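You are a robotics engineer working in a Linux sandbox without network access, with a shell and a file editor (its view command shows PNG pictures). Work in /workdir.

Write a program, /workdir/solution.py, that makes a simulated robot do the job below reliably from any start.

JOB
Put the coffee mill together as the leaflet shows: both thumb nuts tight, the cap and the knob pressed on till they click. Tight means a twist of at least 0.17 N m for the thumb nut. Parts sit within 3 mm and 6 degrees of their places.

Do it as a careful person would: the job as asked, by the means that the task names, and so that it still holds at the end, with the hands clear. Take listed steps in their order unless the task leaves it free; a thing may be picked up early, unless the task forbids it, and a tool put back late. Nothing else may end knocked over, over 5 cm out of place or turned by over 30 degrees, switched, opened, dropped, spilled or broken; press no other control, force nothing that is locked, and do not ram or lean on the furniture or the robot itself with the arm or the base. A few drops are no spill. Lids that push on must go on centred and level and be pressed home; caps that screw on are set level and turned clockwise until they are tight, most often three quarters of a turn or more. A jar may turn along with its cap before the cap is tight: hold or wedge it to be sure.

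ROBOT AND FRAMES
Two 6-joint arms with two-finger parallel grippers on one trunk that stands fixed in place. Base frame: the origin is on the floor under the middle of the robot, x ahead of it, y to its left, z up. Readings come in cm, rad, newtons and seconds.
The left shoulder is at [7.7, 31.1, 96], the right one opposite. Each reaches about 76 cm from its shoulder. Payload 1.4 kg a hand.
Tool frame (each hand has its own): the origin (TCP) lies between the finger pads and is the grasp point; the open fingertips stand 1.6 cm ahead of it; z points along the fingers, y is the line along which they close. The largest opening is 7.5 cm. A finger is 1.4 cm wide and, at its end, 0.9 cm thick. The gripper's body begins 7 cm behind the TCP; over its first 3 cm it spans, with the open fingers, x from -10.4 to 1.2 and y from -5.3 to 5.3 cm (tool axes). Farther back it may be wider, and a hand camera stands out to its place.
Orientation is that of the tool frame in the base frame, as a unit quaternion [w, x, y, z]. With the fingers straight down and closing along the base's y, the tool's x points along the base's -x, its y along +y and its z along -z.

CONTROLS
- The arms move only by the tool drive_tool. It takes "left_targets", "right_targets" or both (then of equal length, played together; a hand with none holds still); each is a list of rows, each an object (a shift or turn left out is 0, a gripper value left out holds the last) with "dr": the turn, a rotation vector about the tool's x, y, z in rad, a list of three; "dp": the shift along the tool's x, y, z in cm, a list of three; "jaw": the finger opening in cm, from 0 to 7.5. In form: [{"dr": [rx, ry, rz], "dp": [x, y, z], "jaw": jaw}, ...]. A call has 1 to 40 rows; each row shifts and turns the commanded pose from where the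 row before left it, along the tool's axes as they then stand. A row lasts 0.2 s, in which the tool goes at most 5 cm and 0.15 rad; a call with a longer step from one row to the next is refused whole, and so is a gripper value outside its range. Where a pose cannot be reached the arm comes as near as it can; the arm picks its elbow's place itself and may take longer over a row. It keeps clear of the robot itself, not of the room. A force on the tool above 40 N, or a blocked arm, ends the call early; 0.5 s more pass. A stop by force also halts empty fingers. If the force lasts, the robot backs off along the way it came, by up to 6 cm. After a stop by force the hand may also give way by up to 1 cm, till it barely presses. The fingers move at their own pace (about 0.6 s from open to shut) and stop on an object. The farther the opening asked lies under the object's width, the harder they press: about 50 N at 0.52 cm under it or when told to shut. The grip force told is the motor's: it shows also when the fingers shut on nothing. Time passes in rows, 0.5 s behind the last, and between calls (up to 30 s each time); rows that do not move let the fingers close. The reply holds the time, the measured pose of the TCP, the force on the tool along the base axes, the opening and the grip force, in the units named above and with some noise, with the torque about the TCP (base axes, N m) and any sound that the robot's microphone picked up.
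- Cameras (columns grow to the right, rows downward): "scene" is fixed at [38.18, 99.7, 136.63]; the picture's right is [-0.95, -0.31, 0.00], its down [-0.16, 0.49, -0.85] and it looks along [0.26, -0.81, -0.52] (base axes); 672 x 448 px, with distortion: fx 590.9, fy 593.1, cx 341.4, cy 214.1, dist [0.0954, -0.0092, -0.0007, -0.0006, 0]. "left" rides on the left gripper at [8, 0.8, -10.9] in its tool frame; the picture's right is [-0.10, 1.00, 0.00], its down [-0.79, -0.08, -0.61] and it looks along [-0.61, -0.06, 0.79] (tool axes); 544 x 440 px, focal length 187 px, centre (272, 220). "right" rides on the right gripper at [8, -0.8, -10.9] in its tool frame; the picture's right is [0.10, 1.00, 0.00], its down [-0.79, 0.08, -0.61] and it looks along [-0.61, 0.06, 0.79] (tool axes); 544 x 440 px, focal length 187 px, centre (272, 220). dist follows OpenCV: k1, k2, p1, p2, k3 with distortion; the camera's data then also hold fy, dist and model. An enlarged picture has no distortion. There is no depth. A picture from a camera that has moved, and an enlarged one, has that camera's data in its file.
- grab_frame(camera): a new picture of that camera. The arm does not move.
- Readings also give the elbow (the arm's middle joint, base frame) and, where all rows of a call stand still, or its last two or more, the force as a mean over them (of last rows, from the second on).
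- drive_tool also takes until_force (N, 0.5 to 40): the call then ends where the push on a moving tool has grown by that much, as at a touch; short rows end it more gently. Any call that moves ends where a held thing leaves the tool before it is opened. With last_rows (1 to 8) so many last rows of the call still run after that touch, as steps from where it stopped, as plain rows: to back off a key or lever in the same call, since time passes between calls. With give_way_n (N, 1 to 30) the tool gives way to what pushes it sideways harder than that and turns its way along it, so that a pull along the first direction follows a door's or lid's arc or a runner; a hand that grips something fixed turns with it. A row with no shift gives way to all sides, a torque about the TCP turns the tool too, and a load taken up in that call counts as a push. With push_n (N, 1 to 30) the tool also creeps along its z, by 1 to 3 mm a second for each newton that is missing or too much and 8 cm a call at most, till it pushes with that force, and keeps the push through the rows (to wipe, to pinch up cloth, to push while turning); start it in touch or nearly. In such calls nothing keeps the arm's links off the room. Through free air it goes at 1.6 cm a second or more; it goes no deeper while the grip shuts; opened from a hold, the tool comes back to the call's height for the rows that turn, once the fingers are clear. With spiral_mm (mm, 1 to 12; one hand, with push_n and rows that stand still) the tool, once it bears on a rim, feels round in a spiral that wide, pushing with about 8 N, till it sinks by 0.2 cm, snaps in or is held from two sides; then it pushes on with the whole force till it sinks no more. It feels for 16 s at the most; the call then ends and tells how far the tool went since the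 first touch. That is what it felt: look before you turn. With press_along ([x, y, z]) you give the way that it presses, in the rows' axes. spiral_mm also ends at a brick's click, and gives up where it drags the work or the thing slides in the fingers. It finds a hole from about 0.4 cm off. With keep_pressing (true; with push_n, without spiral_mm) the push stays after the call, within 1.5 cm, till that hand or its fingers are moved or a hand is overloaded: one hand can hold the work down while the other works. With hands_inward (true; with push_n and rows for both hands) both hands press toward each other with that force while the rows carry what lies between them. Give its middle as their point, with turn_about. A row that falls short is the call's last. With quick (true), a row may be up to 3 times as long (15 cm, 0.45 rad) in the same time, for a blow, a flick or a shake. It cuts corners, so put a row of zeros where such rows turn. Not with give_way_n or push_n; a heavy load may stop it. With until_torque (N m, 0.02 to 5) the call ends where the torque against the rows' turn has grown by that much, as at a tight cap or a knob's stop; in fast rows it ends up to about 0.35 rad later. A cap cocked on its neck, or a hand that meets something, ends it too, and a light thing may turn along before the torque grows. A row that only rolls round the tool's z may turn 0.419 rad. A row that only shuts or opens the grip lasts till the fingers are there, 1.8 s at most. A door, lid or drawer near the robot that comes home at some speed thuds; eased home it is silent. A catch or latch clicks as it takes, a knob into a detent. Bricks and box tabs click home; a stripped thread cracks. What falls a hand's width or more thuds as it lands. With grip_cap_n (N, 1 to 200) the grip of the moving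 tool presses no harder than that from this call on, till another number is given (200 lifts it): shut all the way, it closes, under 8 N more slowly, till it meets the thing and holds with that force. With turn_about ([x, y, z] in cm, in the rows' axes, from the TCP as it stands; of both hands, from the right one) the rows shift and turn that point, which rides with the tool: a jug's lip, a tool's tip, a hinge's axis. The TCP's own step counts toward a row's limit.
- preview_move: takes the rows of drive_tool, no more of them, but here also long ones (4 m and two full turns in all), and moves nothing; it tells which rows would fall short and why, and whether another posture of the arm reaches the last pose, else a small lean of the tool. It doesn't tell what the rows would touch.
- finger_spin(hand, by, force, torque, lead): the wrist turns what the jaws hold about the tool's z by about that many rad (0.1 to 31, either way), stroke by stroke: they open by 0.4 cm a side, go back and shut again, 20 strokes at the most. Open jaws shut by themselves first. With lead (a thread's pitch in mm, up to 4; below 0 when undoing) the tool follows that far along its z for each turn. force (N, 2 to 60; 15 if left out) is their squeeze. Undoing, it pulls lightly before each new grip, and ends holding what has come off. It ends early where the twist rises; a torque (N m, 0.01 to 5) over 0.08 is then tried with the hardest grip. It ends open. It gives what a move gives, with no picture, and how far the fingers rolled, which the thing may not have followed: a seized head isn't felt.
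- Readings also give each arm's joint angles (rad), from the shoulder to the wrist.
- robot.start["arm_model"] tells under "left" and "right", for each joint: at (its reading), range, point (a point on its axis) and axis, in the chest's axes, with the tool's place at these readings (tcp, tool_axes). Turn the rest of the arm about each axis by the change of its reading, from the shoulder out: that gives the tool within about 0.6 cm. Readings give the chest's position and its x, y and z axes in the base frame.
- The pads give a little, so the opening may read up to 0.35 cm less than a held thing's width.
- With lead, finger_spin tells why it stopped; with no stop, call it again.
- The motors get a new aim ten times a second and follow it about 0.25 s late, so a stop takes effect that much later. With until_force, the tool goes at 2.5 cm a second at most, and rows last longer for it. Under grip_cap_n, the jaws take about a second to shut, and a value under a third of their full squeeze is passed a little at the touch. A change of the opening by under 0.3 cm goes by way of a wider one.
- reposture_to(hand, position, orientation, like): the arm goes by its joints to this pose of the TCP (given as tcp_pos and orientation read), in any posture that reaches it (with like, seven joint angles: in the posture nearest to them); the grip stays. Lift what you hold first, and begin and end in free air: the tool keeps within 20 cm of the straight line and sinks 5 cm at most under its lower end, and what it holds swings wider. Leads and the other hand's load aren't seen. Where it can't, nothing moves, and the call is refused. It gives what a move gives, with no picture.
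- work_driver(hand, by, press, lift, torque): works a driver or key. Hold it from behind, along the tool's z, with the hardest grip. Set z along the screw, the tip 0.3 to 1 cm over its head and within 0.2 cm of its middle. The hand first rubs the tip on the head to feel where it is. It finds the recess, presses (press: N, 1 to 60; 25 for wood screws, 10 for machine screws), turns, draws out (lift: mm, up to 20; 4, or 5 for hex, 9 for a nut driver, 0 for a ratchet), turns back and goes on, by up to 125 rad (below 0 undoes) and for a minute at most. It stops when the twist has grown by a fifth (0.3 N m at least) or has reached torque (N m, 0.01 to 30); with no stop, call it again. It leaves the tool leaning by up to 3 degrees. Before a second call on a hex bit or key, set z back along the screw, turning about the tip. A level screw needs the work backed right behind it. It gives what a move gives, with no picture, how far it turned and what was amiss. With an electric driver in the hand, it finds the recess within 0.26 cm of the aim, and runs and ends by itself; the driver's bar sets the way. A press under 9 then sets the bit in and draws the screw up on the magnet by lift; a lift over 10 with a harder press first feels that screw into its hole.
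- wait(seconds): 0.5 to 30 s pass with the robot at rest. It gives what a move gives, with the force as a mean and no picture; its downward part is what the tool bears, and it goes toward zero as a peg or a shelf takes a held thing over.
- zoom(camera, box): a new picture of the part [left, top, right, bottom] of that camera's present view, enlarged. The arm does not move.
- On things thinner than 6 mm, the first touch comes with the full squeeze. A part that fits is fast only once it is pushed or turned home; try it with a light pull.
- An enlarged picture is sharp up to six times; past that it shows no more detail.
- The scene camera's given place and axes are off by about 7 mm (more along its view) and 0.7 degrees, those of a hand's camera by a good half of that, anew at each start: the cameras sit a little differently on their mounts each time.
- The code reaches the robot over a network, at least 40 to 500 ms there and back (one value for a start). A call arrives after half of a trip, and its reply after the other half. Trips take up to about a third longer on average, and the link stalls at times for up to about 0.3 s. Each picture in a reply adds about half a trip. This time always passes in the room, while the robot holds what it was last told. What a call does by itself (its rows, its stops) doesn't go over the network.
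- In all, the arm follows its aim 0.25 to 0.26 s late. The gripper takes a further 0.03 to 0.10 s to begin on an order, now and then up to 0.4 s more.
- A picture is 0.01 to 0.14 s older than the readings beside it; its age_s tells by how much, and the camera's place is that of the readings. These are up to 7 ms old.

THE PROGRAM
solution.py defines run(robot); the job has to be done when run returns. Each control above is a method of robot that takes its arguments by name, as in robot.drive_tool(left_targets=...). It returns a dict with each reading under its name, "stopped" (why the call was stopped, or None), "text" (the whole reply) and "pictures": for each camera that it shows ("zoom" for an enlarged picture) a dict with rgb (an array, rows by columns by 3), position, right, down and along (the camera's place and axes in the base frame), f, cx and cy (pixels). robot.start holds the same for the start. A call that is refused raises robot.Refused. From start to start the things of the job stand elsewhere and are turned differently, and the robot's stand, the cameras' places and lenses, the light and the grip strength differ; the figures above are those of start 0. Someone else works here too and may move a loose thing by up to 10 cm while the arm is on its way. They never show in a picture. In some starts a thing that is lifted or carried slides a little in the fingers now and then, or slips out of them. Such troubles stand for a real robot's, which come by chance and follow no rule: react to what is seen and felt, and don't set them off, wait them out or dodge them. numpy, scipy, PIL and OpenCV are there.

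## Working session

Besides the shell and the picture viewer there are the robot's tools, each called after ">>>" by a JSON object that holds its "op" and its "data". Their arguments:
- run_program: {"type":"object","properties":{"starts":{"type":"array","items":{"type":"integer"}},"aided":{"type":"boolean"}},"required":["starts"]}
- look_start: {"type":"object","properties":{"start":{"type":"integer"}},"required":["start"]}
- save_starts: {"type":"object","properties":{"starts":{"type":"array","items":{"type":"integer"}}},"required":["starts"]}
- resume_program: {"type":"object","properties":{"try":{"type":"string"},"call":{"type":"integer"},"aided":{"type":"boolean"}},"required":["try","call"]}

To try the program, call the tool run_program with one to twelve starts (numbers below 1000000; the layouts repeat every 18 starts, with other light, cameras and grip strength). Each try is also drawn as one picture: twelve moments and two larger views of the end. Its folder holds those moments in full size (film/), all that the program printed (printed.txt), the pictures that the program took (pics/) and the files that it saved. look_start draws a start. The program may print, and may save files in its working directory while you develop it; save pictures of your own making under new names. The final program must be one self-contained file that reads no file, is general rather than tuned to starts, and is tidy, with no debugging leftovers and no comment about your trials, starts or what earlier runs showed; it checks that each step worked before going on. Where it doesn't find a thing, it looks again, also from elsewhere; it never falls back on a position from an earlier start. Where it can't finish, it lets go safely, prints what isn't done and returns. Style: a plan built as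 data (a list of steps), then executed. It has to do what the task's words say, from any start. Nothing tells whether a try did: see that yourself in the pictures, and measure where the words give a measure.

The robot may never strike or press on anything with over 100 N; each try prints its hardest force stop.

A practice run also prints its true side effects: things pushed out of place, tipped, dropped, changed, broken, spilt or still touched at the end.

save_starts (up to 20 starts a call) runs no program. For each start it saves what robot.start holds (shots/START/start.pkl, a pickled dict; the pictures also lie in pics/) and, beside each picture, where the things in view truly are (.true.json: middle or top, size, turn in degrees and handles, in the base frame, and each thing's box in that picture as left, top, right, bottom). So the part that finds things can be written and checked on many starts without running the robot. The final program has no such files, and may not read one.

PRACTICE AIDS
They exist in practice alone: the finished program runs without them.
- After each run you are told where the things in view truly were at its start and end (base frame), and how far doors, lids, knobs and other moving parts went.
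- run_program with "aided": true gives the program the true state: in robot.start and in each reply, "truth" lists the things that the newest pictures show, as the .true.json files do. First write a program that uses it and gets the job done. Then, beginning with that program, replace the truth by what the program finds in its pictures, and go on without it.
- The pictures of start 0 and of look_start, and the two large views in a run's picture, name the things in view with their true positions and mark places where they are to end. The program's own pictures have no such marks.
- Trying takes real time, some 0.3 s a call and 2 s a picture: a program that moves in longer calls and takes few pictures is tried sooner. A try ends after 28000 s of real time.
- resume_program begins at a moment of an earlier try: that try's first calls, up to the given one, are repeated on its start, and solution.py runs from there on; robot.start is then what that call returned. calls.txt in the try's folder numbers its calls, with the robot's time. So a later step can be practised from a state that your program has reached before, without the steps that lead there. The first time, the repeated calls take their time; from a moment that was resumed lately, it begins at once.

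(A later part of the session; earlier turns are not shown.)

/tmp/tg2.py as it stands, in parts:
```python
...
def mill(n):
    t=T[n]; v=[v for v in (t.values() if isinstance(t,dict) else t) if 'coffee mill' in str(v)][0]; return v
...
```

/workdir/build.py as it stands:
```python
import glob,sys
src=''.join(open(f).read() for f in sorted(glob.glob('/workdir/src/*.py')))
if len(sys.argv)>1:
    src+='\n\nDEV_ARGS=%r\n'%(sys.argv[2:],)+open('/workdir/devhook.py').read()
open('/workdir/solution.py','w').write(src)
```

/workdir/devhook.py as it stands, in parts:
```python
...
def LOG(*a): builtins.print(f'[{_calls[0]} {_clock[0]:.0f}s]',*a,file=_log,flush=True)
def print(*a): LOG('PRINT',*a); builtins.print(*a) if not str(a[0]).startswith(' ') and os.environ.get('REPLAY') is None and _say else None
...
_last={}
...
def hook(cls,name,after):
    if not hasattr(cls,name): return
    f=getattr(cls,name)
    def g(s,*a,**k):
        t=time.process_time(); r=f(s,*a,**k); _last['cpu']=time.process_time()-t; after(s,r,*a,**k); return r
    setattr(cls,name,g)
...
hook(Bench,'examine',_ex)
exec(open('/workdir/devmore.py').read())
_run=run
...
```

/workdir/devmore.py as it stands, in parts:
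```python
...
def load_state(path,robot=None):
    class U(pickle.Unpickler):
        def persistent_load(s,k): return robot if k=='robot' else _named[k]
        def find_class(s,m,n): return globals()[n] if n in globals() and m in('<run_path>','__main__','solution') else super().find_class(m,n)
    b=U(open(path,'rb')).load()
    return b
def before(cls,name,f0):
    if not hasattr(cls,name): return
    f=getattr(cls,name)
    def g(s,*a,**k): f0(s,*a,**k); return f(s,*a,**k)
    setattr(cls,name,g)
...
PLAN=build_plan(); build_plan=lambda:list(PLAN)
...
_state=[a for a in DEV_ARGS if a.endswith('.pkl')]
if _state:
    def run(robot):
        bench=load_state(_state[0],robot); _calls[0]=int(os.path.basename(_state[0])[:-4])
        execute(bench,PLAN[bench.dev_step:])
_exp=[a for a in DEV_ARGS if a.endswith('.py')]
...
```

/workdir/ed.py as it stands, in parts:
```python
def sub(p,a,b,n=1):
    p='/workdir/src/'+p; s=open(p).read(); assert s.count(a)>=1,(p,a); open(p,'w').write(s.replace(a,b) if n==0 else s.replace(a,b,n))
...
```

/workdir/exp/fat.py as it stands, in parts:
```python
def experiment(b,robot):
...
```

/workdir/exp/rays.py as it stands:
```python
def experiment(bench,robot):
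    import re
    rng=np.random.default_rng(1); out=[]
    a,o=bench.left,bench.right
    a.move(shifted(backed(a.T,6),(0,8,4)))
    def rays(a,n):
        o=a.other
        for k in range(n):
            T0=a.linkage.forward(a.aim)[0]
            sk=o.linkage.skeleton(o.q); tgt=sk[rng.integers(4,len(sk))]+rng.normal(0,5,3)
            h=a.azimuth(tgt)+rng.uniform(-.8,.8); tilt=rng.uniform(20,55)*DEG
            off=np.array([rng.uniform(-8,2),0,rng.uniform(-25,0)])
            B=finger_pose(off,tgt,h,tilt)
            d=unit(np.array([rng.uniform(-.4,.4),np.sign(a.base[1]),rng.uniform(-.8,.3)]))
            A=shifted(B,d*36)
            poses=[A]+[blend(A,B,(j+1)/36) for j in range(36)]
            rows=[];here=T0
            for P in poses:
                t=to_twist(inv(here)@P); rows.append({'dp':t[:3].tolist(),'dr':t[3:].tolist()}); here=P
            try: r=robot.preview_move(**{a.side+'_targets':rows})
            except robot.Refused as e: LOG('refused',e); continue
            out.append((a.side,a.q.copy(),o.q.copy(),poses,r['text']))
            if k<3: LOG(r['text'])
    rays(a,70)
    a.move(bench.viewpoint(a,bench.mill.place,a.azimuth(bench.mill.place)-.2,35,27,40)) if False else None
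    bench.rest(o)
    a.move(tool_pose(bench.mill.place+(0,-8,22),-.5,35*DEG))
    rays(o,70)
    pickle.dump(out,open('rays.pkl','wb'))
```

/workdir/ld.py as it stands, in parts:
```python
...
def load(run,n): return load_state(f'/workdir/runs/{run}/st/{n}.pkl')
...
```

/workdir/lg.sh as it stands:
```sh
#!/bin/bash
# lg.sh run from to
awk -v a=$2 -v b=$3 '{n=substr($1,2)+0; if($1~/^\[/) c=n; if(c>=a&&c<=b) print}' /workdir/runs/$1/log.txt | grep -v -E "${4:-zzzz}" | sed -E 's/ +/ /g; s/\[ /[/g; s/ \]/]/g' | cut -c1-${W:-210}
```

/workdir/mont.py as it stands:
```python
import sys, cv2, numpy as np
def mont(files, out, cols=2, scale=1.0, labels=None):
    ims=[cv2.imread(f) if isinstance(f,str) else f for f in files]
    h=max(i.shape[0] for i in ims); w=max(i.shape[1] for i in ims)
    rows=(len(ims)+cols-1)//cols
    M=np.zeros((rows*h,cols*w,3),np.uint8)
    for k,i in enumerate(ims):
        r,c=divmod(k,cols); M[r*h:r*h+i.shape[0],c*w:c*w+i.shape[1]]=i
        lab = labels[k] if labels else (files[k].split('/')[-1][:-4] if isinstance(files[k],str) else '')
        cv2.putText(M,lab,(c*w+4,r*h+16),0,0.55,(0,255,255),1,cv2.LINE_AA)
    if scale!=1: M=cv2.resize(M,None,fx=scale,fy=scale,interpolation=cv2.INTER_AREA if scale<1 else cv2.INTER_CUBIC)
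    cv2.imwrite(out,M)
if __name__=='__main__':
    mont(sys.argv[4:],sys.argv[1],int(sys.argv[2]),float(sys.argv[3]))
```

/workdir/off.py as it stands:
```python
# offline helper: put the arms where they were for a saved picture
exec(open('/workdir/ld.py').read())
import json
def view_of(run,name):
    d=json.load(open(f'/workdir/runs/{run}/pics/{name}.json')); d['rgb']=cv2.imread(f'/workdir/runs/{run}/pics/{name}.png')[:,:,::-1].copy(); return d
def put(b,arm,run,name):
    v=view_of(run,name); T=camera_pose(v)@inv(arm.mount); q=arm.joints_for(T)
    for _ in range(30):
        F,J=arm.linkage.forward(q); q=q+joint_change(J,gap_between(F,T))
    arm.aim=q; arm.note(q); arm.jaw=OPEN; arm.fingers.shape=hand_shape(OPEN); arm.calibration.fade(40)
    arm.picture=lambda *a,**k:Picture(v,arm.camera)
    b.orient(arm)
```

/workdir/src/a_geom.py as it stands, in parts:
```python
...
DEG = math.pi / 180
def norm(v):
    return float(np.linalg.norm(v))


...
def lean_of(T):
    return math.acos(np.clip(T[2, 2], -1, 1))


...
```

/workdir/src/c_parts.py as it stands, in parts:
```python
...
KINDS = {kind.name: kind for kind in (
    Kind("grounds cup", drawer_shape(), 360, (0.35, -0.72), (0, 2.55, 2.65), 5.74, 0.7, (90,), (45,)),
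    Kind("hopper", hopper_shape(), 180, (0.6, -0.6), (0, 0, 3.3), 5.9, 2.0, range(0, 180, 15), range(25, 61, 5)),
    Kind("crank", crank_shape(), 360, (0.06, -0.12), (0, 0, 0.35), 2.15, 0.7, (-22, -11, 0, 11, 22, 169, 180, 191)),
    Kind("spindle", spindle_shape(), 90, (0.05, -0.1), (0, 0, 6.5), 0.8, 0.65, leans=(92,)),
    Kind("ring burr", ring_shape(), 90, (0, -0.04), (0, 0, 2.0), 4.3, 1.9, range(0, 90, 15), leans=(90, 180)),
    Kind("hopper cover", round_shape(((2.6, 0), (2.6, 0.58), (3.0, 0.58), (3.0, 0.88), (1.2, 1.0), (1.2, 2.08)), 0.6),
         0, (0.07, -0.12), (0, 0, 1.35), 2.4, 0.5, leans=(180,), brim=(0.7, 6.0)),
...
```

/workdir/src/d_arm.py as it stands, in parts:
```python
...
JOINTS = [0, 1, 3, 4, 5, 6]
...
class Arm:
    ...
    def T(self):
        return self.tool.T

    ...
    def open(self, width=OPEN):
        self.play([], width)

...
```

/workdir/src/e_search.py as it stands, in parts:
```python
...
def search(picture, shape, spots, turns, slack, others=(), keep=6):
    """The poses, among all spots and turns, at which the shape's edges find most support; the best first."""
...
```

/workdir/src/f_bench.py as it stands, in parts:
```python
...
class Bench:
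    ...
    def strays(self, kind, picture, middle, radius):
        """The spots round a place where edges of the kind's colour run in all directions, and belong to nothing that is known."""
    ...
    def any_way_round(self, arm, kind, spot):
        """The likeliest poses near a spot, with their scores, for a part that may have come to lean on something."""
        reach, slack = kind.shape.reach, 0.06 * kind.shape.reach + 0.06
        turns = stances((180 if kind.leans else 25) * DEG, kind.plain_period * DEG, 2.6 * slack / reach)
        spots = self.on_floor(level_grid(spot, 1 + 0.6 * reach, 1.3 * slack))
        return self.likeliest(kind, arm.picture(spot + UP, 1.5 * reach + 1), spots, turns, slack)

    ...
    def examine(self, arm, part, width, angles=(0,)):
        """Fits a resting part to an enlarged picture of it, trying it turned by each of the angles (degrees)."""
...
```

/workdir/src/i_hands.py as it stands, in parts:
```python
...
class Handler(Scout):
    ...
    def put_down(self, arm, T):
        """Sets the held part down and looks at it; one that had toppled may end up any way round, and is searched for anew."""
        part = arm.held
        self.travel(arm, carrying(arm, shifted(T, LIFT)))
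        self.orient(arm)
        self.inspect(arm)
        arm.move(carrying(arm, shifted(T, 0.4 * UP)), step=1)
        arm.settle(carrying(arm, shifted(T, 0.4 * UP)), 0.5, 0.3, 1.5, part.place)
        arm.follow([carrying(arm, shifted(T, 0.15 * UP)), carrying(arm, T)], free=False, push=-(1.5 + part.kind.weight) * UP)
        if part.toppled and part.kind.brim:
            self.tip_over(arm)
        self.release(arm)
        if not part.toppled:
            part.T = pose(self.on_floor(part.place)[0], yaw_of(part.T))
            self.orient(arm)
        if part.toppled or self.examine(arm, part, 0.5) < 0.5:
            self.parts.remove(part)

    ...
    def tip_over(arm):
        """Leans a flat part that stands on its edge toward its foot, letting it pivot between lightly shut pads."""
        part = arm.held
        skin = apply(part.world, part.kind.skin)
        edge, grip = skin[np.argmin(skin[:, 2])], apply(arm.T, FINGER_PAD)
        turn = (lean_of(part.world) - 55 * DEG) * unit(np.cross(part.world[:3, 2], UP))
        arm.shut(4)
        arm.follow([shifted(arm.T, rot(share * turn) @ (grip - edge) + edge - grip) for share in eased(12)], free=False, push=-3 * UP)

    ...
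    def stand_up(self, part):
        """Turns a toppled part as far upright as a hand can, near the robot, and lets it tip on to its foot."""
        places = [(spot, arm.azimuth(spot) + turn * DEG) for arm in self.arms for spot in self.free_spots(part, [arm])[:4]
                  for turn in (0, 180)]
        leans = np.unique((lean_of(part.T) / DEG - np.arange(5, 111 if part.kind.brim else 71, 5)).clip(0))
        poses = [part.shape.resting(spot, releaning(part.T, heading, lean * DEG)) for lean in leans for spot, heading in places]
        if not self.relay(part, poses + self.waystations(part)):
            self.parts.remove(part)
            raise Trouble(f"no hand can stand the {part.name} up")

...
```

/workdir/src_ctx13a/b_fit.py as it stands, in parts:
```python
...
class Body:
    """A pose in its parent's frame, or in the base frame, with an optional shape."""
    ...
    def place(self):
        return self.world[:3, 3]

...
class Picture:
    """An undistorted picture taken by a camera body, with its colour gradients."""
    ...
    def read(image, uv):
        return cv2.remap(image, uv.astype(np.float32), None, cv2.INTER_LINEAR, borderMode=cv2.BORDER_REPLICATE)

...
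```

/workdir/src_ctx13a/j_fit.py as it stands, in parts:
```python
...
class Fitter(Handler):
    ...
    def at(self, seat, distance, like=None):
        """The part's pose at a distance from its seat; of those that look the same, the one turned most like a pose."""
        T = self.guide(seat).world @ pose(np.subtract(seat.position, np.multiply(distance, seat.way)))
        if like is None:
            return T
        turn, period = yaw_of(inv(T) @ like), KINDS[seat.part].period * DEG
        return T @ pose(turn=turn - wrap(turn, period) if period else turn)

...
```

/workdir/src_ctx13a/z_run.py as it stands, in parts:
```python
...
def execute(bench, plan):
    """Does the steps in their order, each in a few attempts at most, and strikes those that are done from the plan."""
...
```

```bash
cd /workdir; cat > /tmp/e3.py <<'EOF'
exec(open('/workdir/ed.py').read())
sub('i_hands.py','np.arange(5, 111 if part.kind.brim else 71, 5)','np.arange(5, 71, 5)')
sub('i_hands.py','lean_of(part.world) - 55 * DEG','lean_of(part.world) - 62 * DEG')
sub('i_hands.py','''        if part.toppled and part.kind.brim:''','''        if part.kind.brim and 62 < lean_of(part.world) / DEG < 146:''')
s=open('/workdir/devmore.py').read()
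s=s.replace('''if _state:
    def run(robot):
        bench=load_state(_state[0],robot);''','''def _pick_state(robot):
    def d(p):
        b=load_state(p); return sum(norm(a.q-np.array(robot.start[a.side+'_joint angles'])[JOINTS]) for a in b.arms)
    _state.sort(key=d); LOG('state',_state[0])
if _state:
    def run(robot):
        _pick_state(robot); bench=load_state(_state[0],robot);''').replace('''    def run(robot):
        bench=load_state(_state[0],robot); _calls[0]=int(os.path.basename(_state[0])[:-4])
        experiment''','''    def run(robot):
        _pick_state(robot); bench=load_state(_state[0],robot); _calls[0]=int(os.path.basename(_state[0])[:-4])
        experiment''')
s+='''
hook(Bench,'strays',lambda s,r,kind,*a:LOG('  strays',kind.name,[p.round(1).tolist() for p in r],'cpu %.1f'%_last['cpu']))
hook(Bench,'any_way_round',lambda s,r,*a:LOG('  anyway',[(p.place.round(1).tolist(),round(lean_of(p.T)/DEG),round(v,2)) for p,v in r.items()],'cpu %.1f'%_last['cpu']))
before(Handler,'put_down',lambda s,arm,T:LOG('PUT',arm.held.name,T[:3,3],'lean %.0f -> %.0f'%(lean_of(arm.held.world)/DEG,lean_of(T)/DEG)))
'''
open('/workdir/devmore.py','w').write(s)
open('/workdir/exp/one.py','w').write('''def experiment(bench,robot):
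    plan=PLAN[bench.dev_step:bench.dev_step+1]; execute(bench,plan); builtins.print('left',len(plan))
''')
EOF
python /tmp/e3.py; export OMP_NUM_THREADS=1; cat > /tmp/t114b.py <<'EOF'
exec(open('/workdir/off.py').read())
for run,n,kind,items in (('032_start114',234,'ring burr',(('left',293,294,(-10,8)),('right',298,299,(-10,-8)),('left',277,278,None),('left',312,313,(10,12)))),('032_start122',869,'hopper cover',(('right',934,935,None),('right',954,955,(-10,-8)),('right',968,969,(10,-12))))):
  for side,a,z,off in items:
    b=load(run,n); arm=getattr(b,side); put(b,arm,run,f'{a}_{side}')
    pic=Picture(view_of(run,f'{z}_zoom'),Body('camera',None,arm.camera.world)); NAME=z
    middle=b.mill.place+(*off,0) if off else b.trays[side=='right'].place
    t=time.process_time(); st=b.strays(KINDS[kind],pic,middle,17); builtins.print(z,[s.round(1) for s in st],time.process_time()-t)
    arm.picture=lambda *a,**k:pic
    for s in st:
        t=time.process_time(); r=b.any_way_round(arm,KINDS[kind],s)
        builtins.print('    ',[(p.place.round(1).tolist(),round(lean_of(p.T)/DEG),round(v,2)) for p,v in r.items()],round(time.process_time()-t))
        for p in list(r)[:1]: builtins.print('     examine',b.examine(arm,p,0.3),p.place,lean_of(p.T)/DEG)
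EOF
python /tmp/t114b.py 2>&1 | tail -40
```

```text
294 [array([39.6, 21.5, 74. ])] 0.18781315100000007
     [([41.0, 21.1, 77.3], 121, 0.71), ([40.8, 21.1, 77.5], 120, 0.7), ([40.9, 21.1, 77.3], 121, 0.7)] 22
     examine 0.6952304004986752 [40.98 21.06 77.26] 121.77522556957132
299 [array([62.1, 10.5, 83.4]), array([37.6, 15. , 74. ])] 0.1058027199999998
     [] 21
     [([37.3, 17.3, 75.8], 53, 0.53), ([37.1, 16.7, 76.2], 50, 0.51)] 26
     examine 0.5177542446120155 [37.33 17.32 75.79] 53.326602238593
278 [array([41.3, 22. , 74. ]), array([51.8, 52. , 74. ])] 0.1034069130000006
     [([41.3, 20.8, 77.3], 108, 0.55), ([41.5, 20.8, 77.3], 108, 0.53), ([41.4, 20.7, 77.0], 108, 0.51)] 21
     examine 0.5347140452014106 [41.37 20.79 77.34] 108.01566582122929
     [([51.3, 51.1, 77.2], 117, 0.54)] 25
     examine 0.5383814481330055 [51.28 51.09 77.19] 117.09430231859098
313 [] 0.1590761560000118
935 [array([57.7, -4.7, 74. ])] 0.1537397029999994
     [([57.2, -3.2, 76.4], 170, 0.56)] 4
     examine 0.5702659356962692 [57.2  -3.17 76.38] 169.86633904369154
955 [array([55.4, -5. , 74. ]), array([32.4, 11.5, 74. ])] 0.16385661199998935
     [([57.9, -2.6, 76.2], 175, 0.65), ([57.9, -2.7, 76.0], 180, 0.63), ([57.8, -2.8, 76.2], 176, 0.62)] 5
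     examine 0.6325460719748176 [57.91 -2.64 76.19] 174.90872570797615
     [([34.1, 11.0, 77.2], 113, 0.5)] 4
     examine 0.500757097103928 [34.05 10.83 77.38] 113.23694532332304
969 [array([58.4, -3.6, 74. ])] 0.17006351400002018
     [([57.8, -2.8, 76.3], 178, 0.62), ([57.8, -2.8, 76.3], 178, 0.61), ([57.4, -3.3, 76.5], 169, 0.57)] 5
     examine 0.6219926501041141 [57.8  -2.79 76.32] 178.31042919036705
```

```bash
cd /workdir; python build.py dev /workdir/runs/032_start114/st/234.pkl /workdir/runs/032_start117/st/550.pkl /workdir/runs/032_start122/st/869.pkl /workdir/runs/032_start109/st/1085.pkl /workdir/exp/one.py; python -c "import ast;ast.parse(open('solution.py').read())"; ls runs/032_start114/st/234.pkl runs/032_start117/st/550.pkl runs/032_start122/st/869.pkl runs/032_start109/st/1085.pkl
```

```text
runs/032_start109/st/1085.pkl
runs/032_start114/st/234.pkl
runs/032_start117/st/550.pkl
runs/032_start122/st/869.pkl
```

>>> {"op": "resume_program", "data": {"try": "032_start114", "call": 234}}

```text
start 114: the program ran to its end; ended at 472 s after 65 calls; force stops 3, the hardest at 40 N; side effects: none; picture: runs/035_start114/film.png
truly, at the start (base frame, cm): coffee mill middle [54.9, 4.8, 79.6], turned -117.0 degrees; grounds cup middle [46.3, 41.3, 76.6], turned -91.0 degrees; mill spindle middle [64.4, 27.6, 81.4], turned -91.0 degrees; cone burr middle [54.9, 27.7, 76.3], turned -91.0 degrees; coil spring middle [57.0, 36.7, 75.7], turned -91.0 degrees; ring burr middle [44.9, 27.8, 76.0], turned -91.0 degrees; bean hopper middle [64.4, -20.1, 77.2], turned -85.0 degrees; hopper cover middle [54.0, -16.0, 75.5], turned -85.0 degrees; setting ring middle [45.5, -33.1, 75.1], turned -85.0 degrees; mill crank middle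 [44.7, -23.4, 76.8], turned -85.0 degrees; thumb nut middle [63.6, 43.1, 75.3], turned -91.0 degrees; thumb nut middle [63.5, 36.6, 75.3], turned -91.0 degrees; spindle cap middle [54.7, -23.5, 75.3], turned -85.0 degrees; crank knob middle [55.3, -30.5, 76.3], turned -85.0 degrees; duster middle [47.4, 57.4, 74.7]; burr tray middle [53.5, 34.7, 75.1], turned -91.0 degrees
truly, at the end (base frame, cm): coffee mill middle [54.9, 4.8, 79.6], turned -117.0 degrees; grounds cup middle [44.9, 10.7, 76.6], turned -123.0 degrees; mill spindle middle [54.9, 4.8, 87.0], turned -115.0 degrees; cone burr middle [54.9, 4.8, 84.0], turned -115.0 degrees; coil spring middle [57.0, 36.7, 75.7], turned -91.0 degrees; ring burr middle [54.9, 4.8, 83.4], turned -27.0 degrees; bean hopper middle [64.4, -20.1, 77.2], turned -85.0 degrees; hopper cover middle [54.0, -16.0, 75.5], turned -85.0 degrees; setting ring middle [45.5, -33.1, 75.1], turned -85.0 degrees; mill crank middle [44.7, -23.4, 76.8], turned -85.0 degrees; thumb nut middle [63.6, 43.1, 75.3], turned -91.0 degrees; thumb nut middle [63.5, 36.6, 75.3], turned -91.0 degrees; spindle cap middle [54.7, -23.5, 75.3], turned -85.0 degrees; crank knob middle [55.3, -30.5, 76.3], turned -85.0 degrees; crank tray middle [54.7, -23.0, 74.9], turned -85.0 degrees; burr tray middle [53.5, 34.7, 75.1], turned -91.0 degrees
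fit ring burr: the part slipped out of the left hand
left 0
```

```bash
cd /workdir; W=220 ./lg.sh 035_start114 0 400 "learn|creep|resync|route|settle" | head -90; cat runs/035_start114/calls.txt | sed -n '225,300p' | cut -c1-200
```

```text
[0 0s] state /workdir/runs/032_start114/st/234.pkl
[234 0s] STATE ring burr 234
[234 0s] === STEP fit ring burr
[235 349s] TEXT ['stops so far: 3, the hardest at 40 N'] None
[235 349s] play left 14 at [37.83 39.93 99.65] lag [-0.35 0.7 -0.81 0.49 -0.32 -0.54] sag [-0.01 0.03 -0.08 0.04 -0.03 -0.01] F [-0.2 -1.7 0.5] jaw 7.46
[238 349s] examine ring burr 0.8 [45.32 21.82 76.24] -83.0 hue [0.04 -0.08]
[238 349s] find ring burr [45.32 21.82 76.24] cpu 23.6
[238 349s] pick ring burr left score -3.35 tilt 90 heads [-82.95 1.69]
[239 381s] TEXT ['stops so far: 3, the hardest at 40 N'] None
[239 381s] play left 12 at [45.64 19.42 83.55] lag [0.43 0.68 -0.46 0.22 0.51 -0.03] sag [-0.02 0.02 -0.1 0.03 -0.04 -0.02] F [-2.4 1. 0.8] jaw 7.46
[241 381s] examine ring burr 0.72 [45.4 21.92 76.27] -83.5 hue [0.05 -0.1]
[242 383s] TEXT ['stops so far: 3, the hardest at 40 N'] None
[242 383s] play left 3 at [45.76 19.46 79.49] lag [0.37 0.81 0.43 -0.27 0.51 -0.11] sag [-0.01 0.02 -0.09 0.01 -0.02 -0.] F [-1.4 0.5 0.9] jaw 5.47
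[243 384s] TEXT ['stops so far: 3, the hardest at 40 N'] None
[244 385s] TEXT ['stops so far: 3, the hardest at 40 N'] None
[244 385s] play left 4 at [45.91 19.37 78.79] lag [0.3 2.12 1.05 -1.71 0.49 0.34] sag [0.01 0.02 -0.1 0.03 -0.01 0.01] F [-4.2 1.7 6.8] jaw 5.47
[245 386s] TEXT ['stops so far: 3, the hardest at 40 N'] None
[245 386s] play left 1 at [45.94 19.36 78.77] lag [0.4 3.03 0.56 -2.03 0.25 0.22] sag [0.01 0.05 -0.07 0. 0.01 0.01] F [-5.6 4.1 9.5] jaw 5.47
[246 388s] TEXT ['stops so far: 3, the hardest at 40 N'] None
[246 388s] play left 0 at [45.74 19.27 78.77] lag [0.18 2.71 1.08 -2.92 0.1 -0.07] sag [0.01 0.05 -0.07 0. 0.01 0.01] F [-2.4 0.4 8.6] jaw 3.71
[247 389s] TEXT ['stops so far: 3, the hardest at 40 N'] None
[247 389s] play left 3 at [45.79 19.32 81.31] lag [-0.03 -0.67 -0.63 0.6 -0.07 0.02] sag [0.01 0.05 -0.07 0. 0.01 0.01] F [0.4 -0.1 -1.9] jaw 3.71
[248 389s] inspect 0.78 inhand [-0.32 0. -1.06 57.28 0.04 0.01]
[248 389s] PUT ring burr [40.73 31.07 75.58] lean 91 -> 31
[249 397s] TEXT ['stops so far: 3, the hardest at 40 N', 'stopped in row 24 (left hand): the held thing left the tool; the commanded pose is now the measured one'] stopped in row 24 (left hand): the held thing left the t
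[249 397s] PRINT fit ring burr: the part slipped out of the left hand
[250 398s] TEXT ['stops so far: 3, the hardest at 40 N'] None
[250 398s] play left 1 at [40.52 30.98 82.58] lag [-0.11 0.01 -0.01 -0. -0.06 0.] sag [0.02 0.06 -0.07 0.01 0.01 0.01] F [0.4 -0.1 -0.1] jaw 0.01
[251 399s] TEXT ['stops so far: 3, the hardest at 40 N'] None
[251 399s] play left 1 at [40.54 30.91 82.58] lag [0.1 0.01 0.02 -0.02 0.02 -0.] sag [0.02 0.06 -0.07 0.01 0.01 0.01] F [0.1 -0.2 0.3] jaw 5.48
[252 400s] TEXT ['stops so far: 3, the hardest at 40 N'] None
[252 400s] play left 3 at [39.07 30.86 83.33] lag [-0.11 -0.43 0.27 0.54 -0.21 -0.06] sag [0.02 0.06 -0.07 0.01 0.01 0.01] F [1.1 -0.6 -2.4] jaw 5.48
[253 401s] TEXT ['stops so far: 3, the hardest at 40 N'] None
[254 402s] TEXT ['stops so far: 3, the hardest at 40 N'] None
[254 402s] play left 2 at [37.04 30.7 85.78] lag [-0.31 -0.67 0.48 1.39 -0.39 -0.35] sag [0.02 0.06 -0.07 0.01 0.01 0.01] F [2. -0.1 -0.2] jaw 5.48
[255 403s] TEXT ['stops so far: 3, the hardest at 40 N'] None
[255 403s] play left 0 at [36.89 30.7 85.72] lag [-0.34 -0.27 0.47 0.55 -0.48 -0.35] sag [0.02 0.07 -0.08 0.03 0. 0.01] F [0.9 -0.2 -0.7] jaw 7.5
[255 403s] STATE ring burr 255
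[255 403s] === STEP fit ring burr
[256 406s] TEXT ['stops so far: 3, the hardest at 40 N'] None
[256 406s] play left 7 at [37.56 33.29 99.53] lag [-0.01 0.42 -0.79 0.66 0.43 0.27] sag [0.02 0.07 -0.08 0.03 0. 0.01] F [-2. -0.2 -1.] jaw 7.5
[259 406s] examine ring burr 0.76 [40.48 31.37 74.56] -1.4 hue [0.01 -0.03]
[259 406s] find ring burr [40.48 31.37 74.56] cpu 19.9
[259 406s] pick ring burr left score 1.50 tilt 40 heads [-1.37 -24.5]
[260 433s] TEXT ['stops so far: 3, the hardest at 40 N'] None
[260 433s] play left 8 at [36.56 31.43 82.86] lag [0.04 0.71 0.54 -0.83 -0.61 -0.41] sag [0.03 0.04 -0.1 0.04 0.01 0.01] F [-0.3 0.1 0.9] jaw 7.5
[262 433s] examine ring burr 0.79 [40.37 31.29 74.56] -1.3 hue [0. -0.02]
[263 435s] TEXT ['stops so far: 3, the hardest at 40 N'] None
[263 435s] play left 3 at [38.47 31.36 79.54] lag [0.23 0.46 -0.71 -0.32 -0.18 0.1] sag [0.02 0.04 -0.1 0.02 -0.01 0.] F [-1.6 0.1 0.4] jaw 6.69
[264 436s] TEXT ['stops so far: 3, the hardest at 40 N'] None
[264 436s] play left 4 at [39.51 31.38 78.13] lag [0.2 0.68 -0.35 -0.98 0.29 0.12] sag [0.02 0.02 -0.11 0.04 0. -0.01] F [-0.7 0.7 0.9] jaw 6.69
[265 438s] TEXT ['stops so far: 3, the hardest at 40 N'] None
[265 438s] play left 0 at [39.78 31.35 78.19] lag [0.11 0.46 -0.27 -0.27 0.17 0.12] sag [0.02 0.02 -0.09 0.01 -0. -0.01] F [-1.9 0.3 1.1] jaw 4.23
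[266 439s] TEXT ['stops so far: 3, the hardest at 40 N'] None
[266 439s] play left 3 at [39.78 31.34 80.82] lag [-0.2 -0.39 -0.74 0.6 -0.03 0.03] sag [0.02 0.02 -0.09 0.01 -0. -0.01] F [-0.4 -0.1 -2.9] jaw 4.23
[267 439s] inspect 0.79 inhand [-0.11 0.01 -0.26 -0.1 -0.41 0.07]
[268 445s] TEXT ['stops so far: 3, the hardest at 40 N'] None
[268 445s] play left 19 at [55.38 6.24 99.83] lag [0.03 1.06 -0.92 -0.72 0.06 0.18] sag [0.02 0.04 -0.1 0.01 -0. -0.01] F [-1.3 0.8 -2.8] jaw 4.23
[270 445s] inspect 0.81 inhand [-0.09 0. -0.27 0.34 -0.13 -0.12]
[273 445s] sight {'ring burr': [0.73, 0.8, 0.7], 'mill': [0.75]} inhand [-0.05 0.01 -0.29 0.68 -0.29 0.2] part [0.06 -0.11 22.02 0.29 0.68 90.16] guide [0. 0. 0. -0. 0. 0.]
[274 449s] TEXT ['stops so far: 3, the hardest at 40 N'] None
[275 452s] TEXT ['stops so far: 3, the hardest at 40 N'] None
[275 452s] play left 9 at [55.37 6.05 90.18] lag [-0.31 0.65 0.66 -0.68 -0.36 0.01] sag [0.01 0.06 -0.12 0. -0.02 -0.02] F [0. -0.6 -1.3] jaw 4.23
[276 452s] TEXT ['stops so far: 3, the hardest at 40 N'] None
[276 452s] play left 1 at [55.51 6.22 89.78] lag [-0.27 0.6 0.55 -0.72 -0.15 -0.35] sag [-0. 0.06 -0.12 -0. -0.02 -0.04] F [-0.1 0.6 -2.3] jaw 4.23
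[277 454s] TEXT ['stops so far: 3, the hardest at 40 N'] None
[277 454s] play left 4 at [55.51 6.21 88.06] lag [0.12 0.74 0.73 -0.61 -0.04 -0.28] sag [-0. 0.06 -0.12 -0. -0.02 -0.04] F [-0.2 -0.2 -2.1] jaw 4.23
[280 454s] sight {'ring burr': [0.63, 0.75, 0.7], 'mill': [0.76, 0.81, 0.78]} inhand [0.01 0. -0.29 -0.35 0.02 -0.09] part [0.17 0.13 10.34 -0.02 -0.35 89.81] guide [0. 0. 0. -0. 0. 0.]
[281 456s] TEXT ['stops so far: 3, the hardest at 40 N'] None
[281 456s] play left 1 at [55.51 6.08 87.9] lag [0.05 0.75 0.35 -0.55 0.43 -0.12] sag [-0.01 0.06 -0.11 -0. -0.02 -0.04] F [0.7 -0.3 -1.2] jaw 4.23
[282 457s] TEXT ['stops so far: 3, the hardest at 40 N'] None
[282 457s] play left 1 at [55.62 6.33 87.89] lag [0.18 0.52 0.36 -0.46 0.64 -0.12] sag [-0.01 0.06 -0.11 -0. -0.02 -0.04] F [-0.9 0.3 -1.6] jaw 4.23
[283 458s] TEXT ['stops so far: 3, the hardest at 40 N'] None
[283 458s] play left 1 at [55.58 6.05 87.93] lag [0.09 0.58 0.23 -0.12 -0.08 -0.13] sag [-0.01 0.06 -0.11 -0. -0.02 -0.04] F [-1.1 0.8 -1.7] jaw 4.23
[284 459s] TEXT ['stops so far: 3, the hardest at 40 N'] None
[284 459s] play left 1 at [55.5 6.15 87.83] lag [0.11 0.45 0.36 0.28 0.51 -0.07] sag [-0.01 0.06 -0.11 -0. -0.02 -0.04] F [-2.2 1.8 -1.9] jaw 4.23
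[285 460s] TEXT ['stops so far: 3, the hardest at 40 N'] None
[285 460s] play left 1 at [55.5 6.21 87.86] lag [0.1 0.54 0.24 0.36 0.54 -0.06] sag [-0.01 0.06 -0.11 -0. -0.02 -0.04] F [-0.3 1. -1.2] jaw 4.23
[286 460s] TEXT ['stops so far: 3, the hardest at 40 N'] None
[286 460s] play left 1 at [55.39 6.23 87.13] lag [0.04 0.9 0.28 0.29 0.05 -0.06] sag [-0.01 0.06 -0.11 -0. -0.02 -0.04] F [0.1 0.5 -1.] jaw 4.23
[287 461s] TEXT ['stops so far: 3, the hardest at 40 N'] None
[287 461s] play left 1 at [55.41 6.26 87.1] lag [0.06 0.51 0.51 -0.43 0.05 -0.06] sag [-0.01 0.06 -0.11 -0. -0.02 -0.04] F [-1.4 0.3 -1.7] jaw 4.23
[288 463s] TEXT ['stops so far: 3, the hardest at 40 N'] None
[288 463s] play left 3 at [55.43 6.24 86.36] lag [-0.21 0.62 1.04 -1.08 -0.53 0.43] sag [-0.01 0.06 -0.11 -0. -0.02 -0.04] F [0.1 0.1 -1.5] jaw 4.23
[289 464s] TEXT ['stops so far: 3, the hardest at 40 N'] None
[289 464s] play left 2 at [55.4 6.22 85.89] lag [-0.22 0.72 0.88 -0.95 -0.52 0.33] sag [-0.01 0.06 -0.11 -0. -0.02 -0.04] F [0.5 -0.2 -1.4] jaw 4.23
[290 465s] TEXT ['stops so far: 3, the hardest at 40 N'] None
[290 465s] play left 2 at [55.38 6.41 85.61] lag [-0.11 2.37 1.63 2.46 -0.44 0.31] sag [-0.01 0.06 -0.11 -0. -0.02 -0.04] F [-0.8 -1.6 4.3] jaw 4.23
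[290 465s] feed -0.06 [-0.8 -1.6 4.3]
[290 465s] course True [-0.07 0.16 -0.06 0.35 0.14 0.1]
225 331.1 s drive_tool
226 332.3 s drive_tool
227 332.5 s zoom
228 338.2 s drive_tool
229 339.1 s drive_tool
230 340.5 s drive_tool
231 341.8 s drive_tool
232 342.9 s reposture_to
233 344.0 s drive_tool
234 345.1 s drive_tool
235 349.2 s drive_tool
236 349.4 s grab_frame
237 349.9 s zoom
238 369.3 s zoom
239 381.0 s drive_tool
240 381.1 s grab_frame
241 381.6 s zoom
242 383.1 s drive_tool
243 384.0 s reposture_to
244 385.4 s drive_tool
245 386.4 s drive_tool
246 387.8 s drive_tool
247 389.1 s drive_tool
248 389.3 s zoom
249 397.3 s drive_tool
250 398.2 s drive_tool
251 399.1 s drive_tool
252 400.4 s drive_tool
253 401.3 s reposture_to
254 402.4 s drive_tool
255 403.4 s drive_tool
256 406.2 s drive_tool
257 406.4 s grab_frame
258 406.8 s zoom
259 410.9 s zoom
260 432.6 s drive_tool
261 432.8 s grab_frame
262 433.2 s zoom
263 434.7 s drive_tool
264 436.2 s drive_tool
265 437.9 s drive_tool
266 439.2 s drive_tool
267 439.4 s zoom
268 445.4 s drive_tool
269 445.7 s grab_frame
270 446.1 s zoom
271 447.3 s grab_frame
272 447.5 s zoom
273 447.8 s zoom
274 449.1 s reposture_to
275 451.6 s drive_tool
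276 452.4 s drive_tool
277 453.9 s drive_tool
278 454.1 s grab_frame
279 454.4 s zoom
280 454.7 s zoom
281 456.0 s drive_tool
282 456.9 s drive_tool
283 457.8 s drive_tool
284 458.7 s drive_tool
285 459.6 s drive_tool
286 460.4 s drive_tool
287 461.3 s drive_tool
288 462.6 s drive_tool
289 463.7 s drive_tool
290 464.8 s drive_tool
291 465.7 s drive_tool
292 467.1 s drive_tool
293 468.3 s drive_tool
294 469.6 s drive_tool
295 470.9 s drive_tool
296 471.1 s grab_frame
297 471.5 s zoom
298 471.7 s zoom
299 472.1 s grab_frame
```

View /workdir/runs/035_start114/film.png

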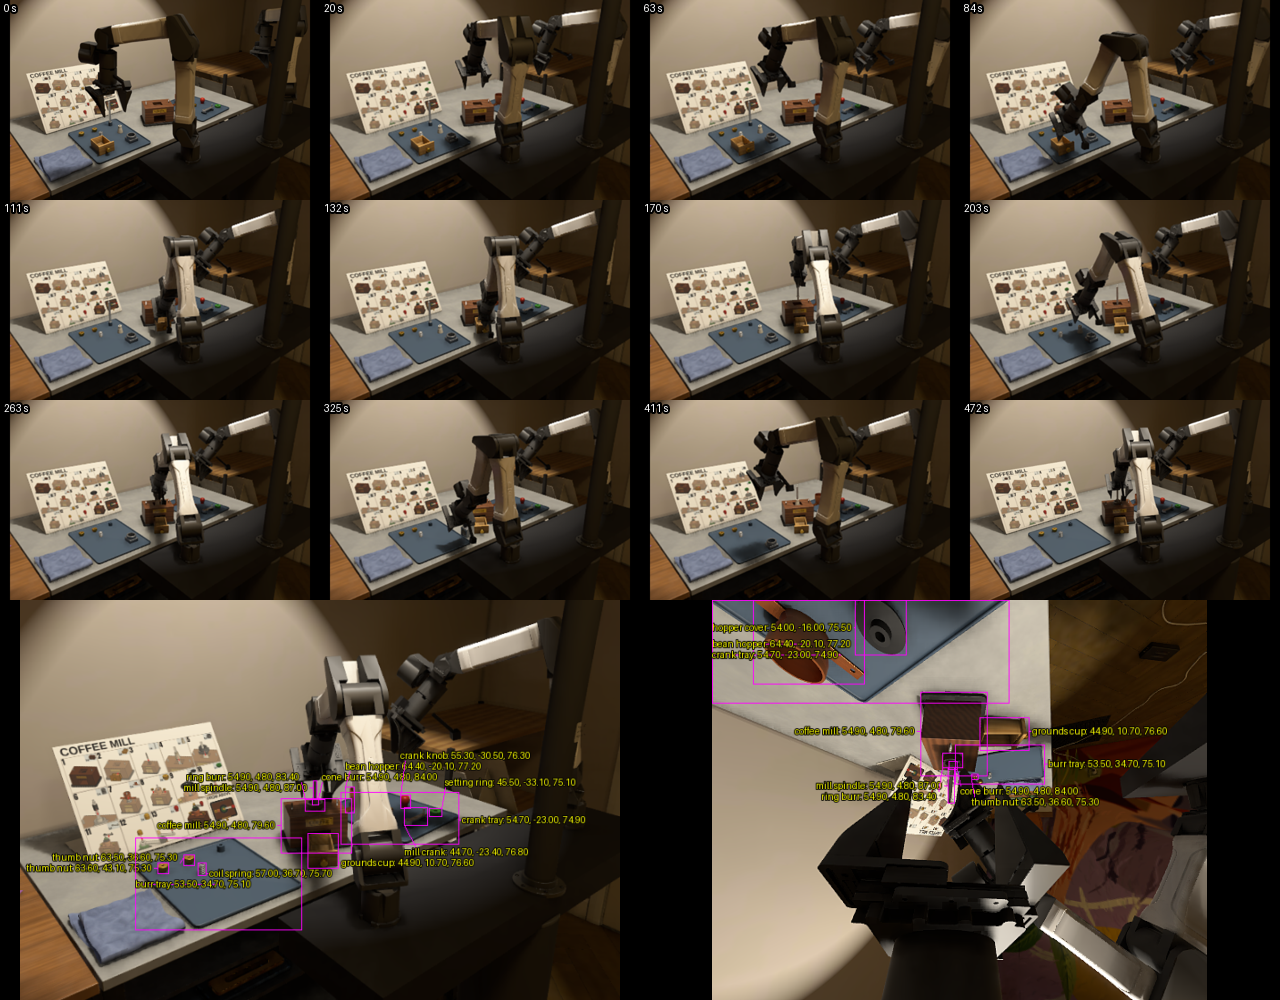

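```bash
cd /workdir; head -234 runs/032_start114/calls.txt > /tmp/a.txt; head -234 runs/035_start114/calls.txt > /tmp/b.txt; paste /tmp/a.txt /tmp/b.txt | awk 'NR%12==0' ; grep -E "CHECK|PRINT|stops" runs/032_start114/log.txt | head -20 | cut -c1-160; ls runs/032_start114 runs/035_start114; python mont.py v/a.png 2 1 runs/032_start114/film/$(ls runs/032_start114/film | tail -1) runs/035_start114/film/$(ls runs/035_start114/film | tail -1)
```

```text
12 23.0 s drive_tool	12 22.5 s drive_tool
24 64.7 s zoom	24 63.7 s zoom
36 86.3 s zoom	36 84.9 s zoom
48 104.5 s grab_frame	48 103.1 s grab_frame
60 113.7 s drive_tool	60 112.0 s drive_tool
72 127.1 s grab_frame	72 125.3 s grab_frame
84 138.7 s drive_tool	84 137.2 s drive_tool
96 154.9 s drive_tool	96 152.3 s drive_tool
108 171.8 s grab_frame	108 169.3 s grab_frame
120 180.6 s grab_frame	120 178.0 s grab_frame
132 191.4 s drive_tool	132 188.7 s drive_tool
144 206.8 s zoom	144 203.9 s zoom
156 224.9 s grab_frame	156 221.9 s grab_frame
168 233.7 s drive_tool	168 230.6 s drive_tool
180 255.6 s drive_tool	180 252.3 s drive_tool
192 272.1 s drive_tool	192 268.7 s drive_tool
204 286.3 s drive_tool	204 282.8 s drive_tool
216 304.1 s drive_tool	216 300.5 s drive_tool
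228 340.1 s drive_tool	228 338.2 s drive_tool
[77 129s] CHECK grounds cup True 4.56 0.66 [  0.05 -10.06   1.17  -0.05  -2.47   0.19]
[95 148s] CHECK grounds cup True 0.05 0.72 [ 0.05 -5.55  1.42 -0.05 -0.19  0.36]
[141 197s] CHECK spindle True 0.03 0.77 [-0.01 -0.03  6.13  0.03 -0.01 91.05]
[200 276s] CHECK cone burr True 0.05 0.78 [ 0.02 -0.04  8.29  0.2   0.17 89.3 ]
[209 295s] PRINT fit ring burr: the part slipped out of the left hand
[228 340s] PRINT fit ring burr: the part slipped out of the left hand
[278 590s] PRINT fit ring burr: the ring burr is nowhere to be seen
[322 828s] PRINT fit ring burr: the ring burr is nowhere to be seen
[367 1115s] PRINT fit ring burr: the ring burr is nowhere to be seen
[408 1383s] PRINT fit ring burr: the ring burr is nowhere to be seen
[411 1406s] PRINT Not done: fit ring burr, fit coil spring, fit hopper, fit thumb nut, tighten thumb nut, fit thumb nut, tighten thumb nut, fit hopper cover, fi
runs/032_start114:
calls.txt
film
film.png
log.txt
ov
pics
printed.txt
solution.py
st

runs/035_start114:
calls.txt
film
film.png
log.txt
ov
pics
printed.txt
solution.py
st
```

View /workdir/runs/032_start114/film.png

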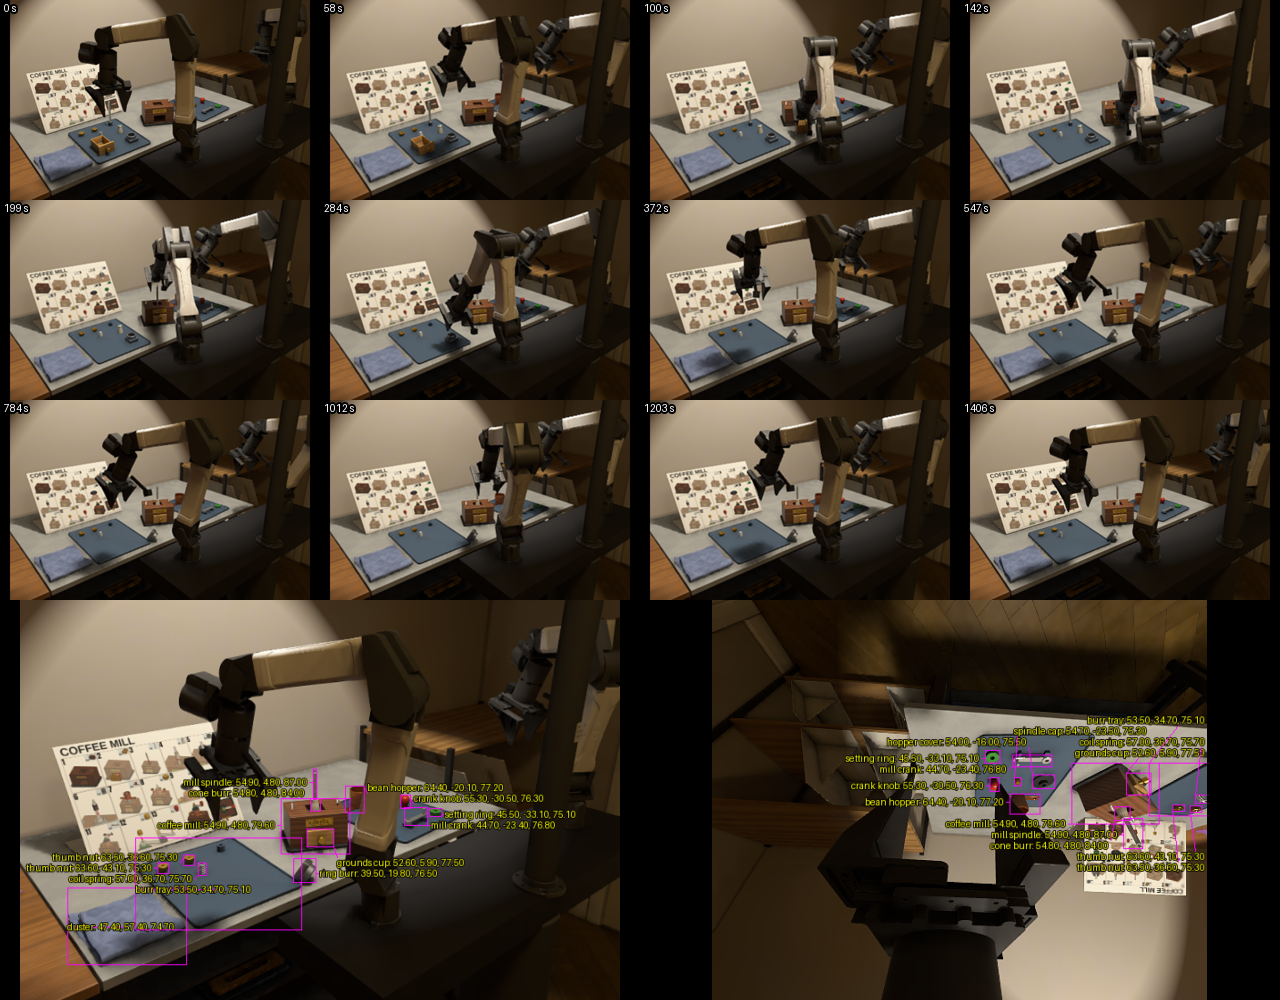

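```bash
cd /workdir; cat exp/top1.py; python - <<'EOF'
import re,glob,collections
d=collections.defaultdict(list)
for f in glob.glob('/workdir/runs/03[12]_*/log.txt'):
    name=None
    for l in open(f):
        m=re.search(r'\] pick (.*?) (left|right) score',l)
        if m: name=m.group(1)
        m=re.search(r'play \w+ 0 at.*jaw ([\d.]+)',l)
        if m and name and float(m.group(1))<7: d[name].append(float(m.group(1))); name=None
for k,v in d.items(): print(k,min(v),max(v),sorted(round(x,2) for x in v)[:4])
EOF
```

```text
def run(robot):
    bench=Assembler(robot); bench.get_bearings()
    n=int(abs(robot.start['left_tcp_pos'][2]*100+robot.start['right_tcp_pos'][2]*100))
    names=['thumb nut','spindle cap','crank knob','coil spring','cone burr','ring burr','spindle']
    rng=np.random.default_rng(n); chosen=[str(x) for x in rng.permutation(names[:5])[:2]]+(['spindle'] if rng.random()<.6 else [])
    print('chosen '+str(chosen))
    def drop(name):
        kind=KINDS[name]; part=bench.find(kind); ways=bench.ways_to_lift(part,part.T)
        g=max(ways.values(),key=lambda g:g.score+5*(math.pi-lean_of(g.hold))); bench.pick(part,g); arm=g.arm
        spots=bench.free_spots(part,[arm])
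        for k in range(100):
            spot=spots[int(rng.integers(0,min(len(spots),6)))]
            T=tool_pose(spot+(7+5*(name=='spindle'))*UP,arm.azimuth(spot)+rng.uniform(-.6,.6),(-15+k//4)*DEG)
            qs=[arm.joints_for(T),arm.joints_for(shifted(T,4*UP))]
            if all(q is not None and arm.linkage.ease(q)>.1 for q in qs): break
        bench.travel(arm,T); LOG('DROP',name,spot,lean_of(part.world)/DEG)
        arm.held=None; part.attach(None); bench.parts.remove(part); arm.open(); arm.move(shifted(arm.T,4*UP))
    for name in chosen:
        kind=KINDS[name]
        try:
            try: drop(name)
            except Trouble as e: print(str(e)); bench.recover(PLAN[7][1],e); drop(name)
            if name=='thumb nut':
                for p in [p for p in bench.parts if p.kind is kind]: p.seat=PLAN[7][1]
            if name=='spindle':
                save_state(bench,name); execute(bench,[PLAN[2]]); print('spindle '+str(bench.part_in(PLAN[2][1]) is not None)); continue
            for k in range(5):
                part=bench.find(kind); print(f'{name} {part.place.round(1)} {lean_of(part.T)/DEG:.0f}')
                if not part.toppled: break
                save_state(bench,name)
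                try: bench.stand_up(part)
                except Trouble as e:
                    print(str(e)); bench.recover(PLAN[7][1],e)
                    if 'no hand' in str(e): break
        except Exception as e:
            LOG(traceback.format_exc()); print(f'{name}: {e!r}'[:150])
            with contextlib.suppress(Exception): bench.recover(PLAN[7][1],e)
grounds cup 5.66 6.15 [5.66, 5.67, 5.67, 5.68]
spindle 0.68 0.73 [0.68, 0.68, 0.68, 0.68]
cone burr 1.55 1.67 [1.55, 1.56, 1.56, 1.57]
ring burr 4.1 4.24 [4.1, 4.1, 4.1, 4.1]
coil spring 1.54 1.6 [1.54, 1.54, 1.55, 1.55]
hopper 5.83 6.06 [5.83, 5.84, 5.84, 5.85]
thumb nut 2.1 3.51 [2.1, 2.11, 2.11, 2.11]
hopper cover 2.13 2.3 [2.13, 2.17, 2.18, 2.2]
setting ring 3.16 3.29 [3.16, 3.18, 3.19, 3.22]
crank 0.02 2.1 [0.02, 2.03, 2.04, 2.04]
spindle cap 1.64 1.73 [1.64, 1.65, 1.65, 1.66]
crank knob 2.59 2.67 [2.59, 2.59, 2.59, 2.59]
```

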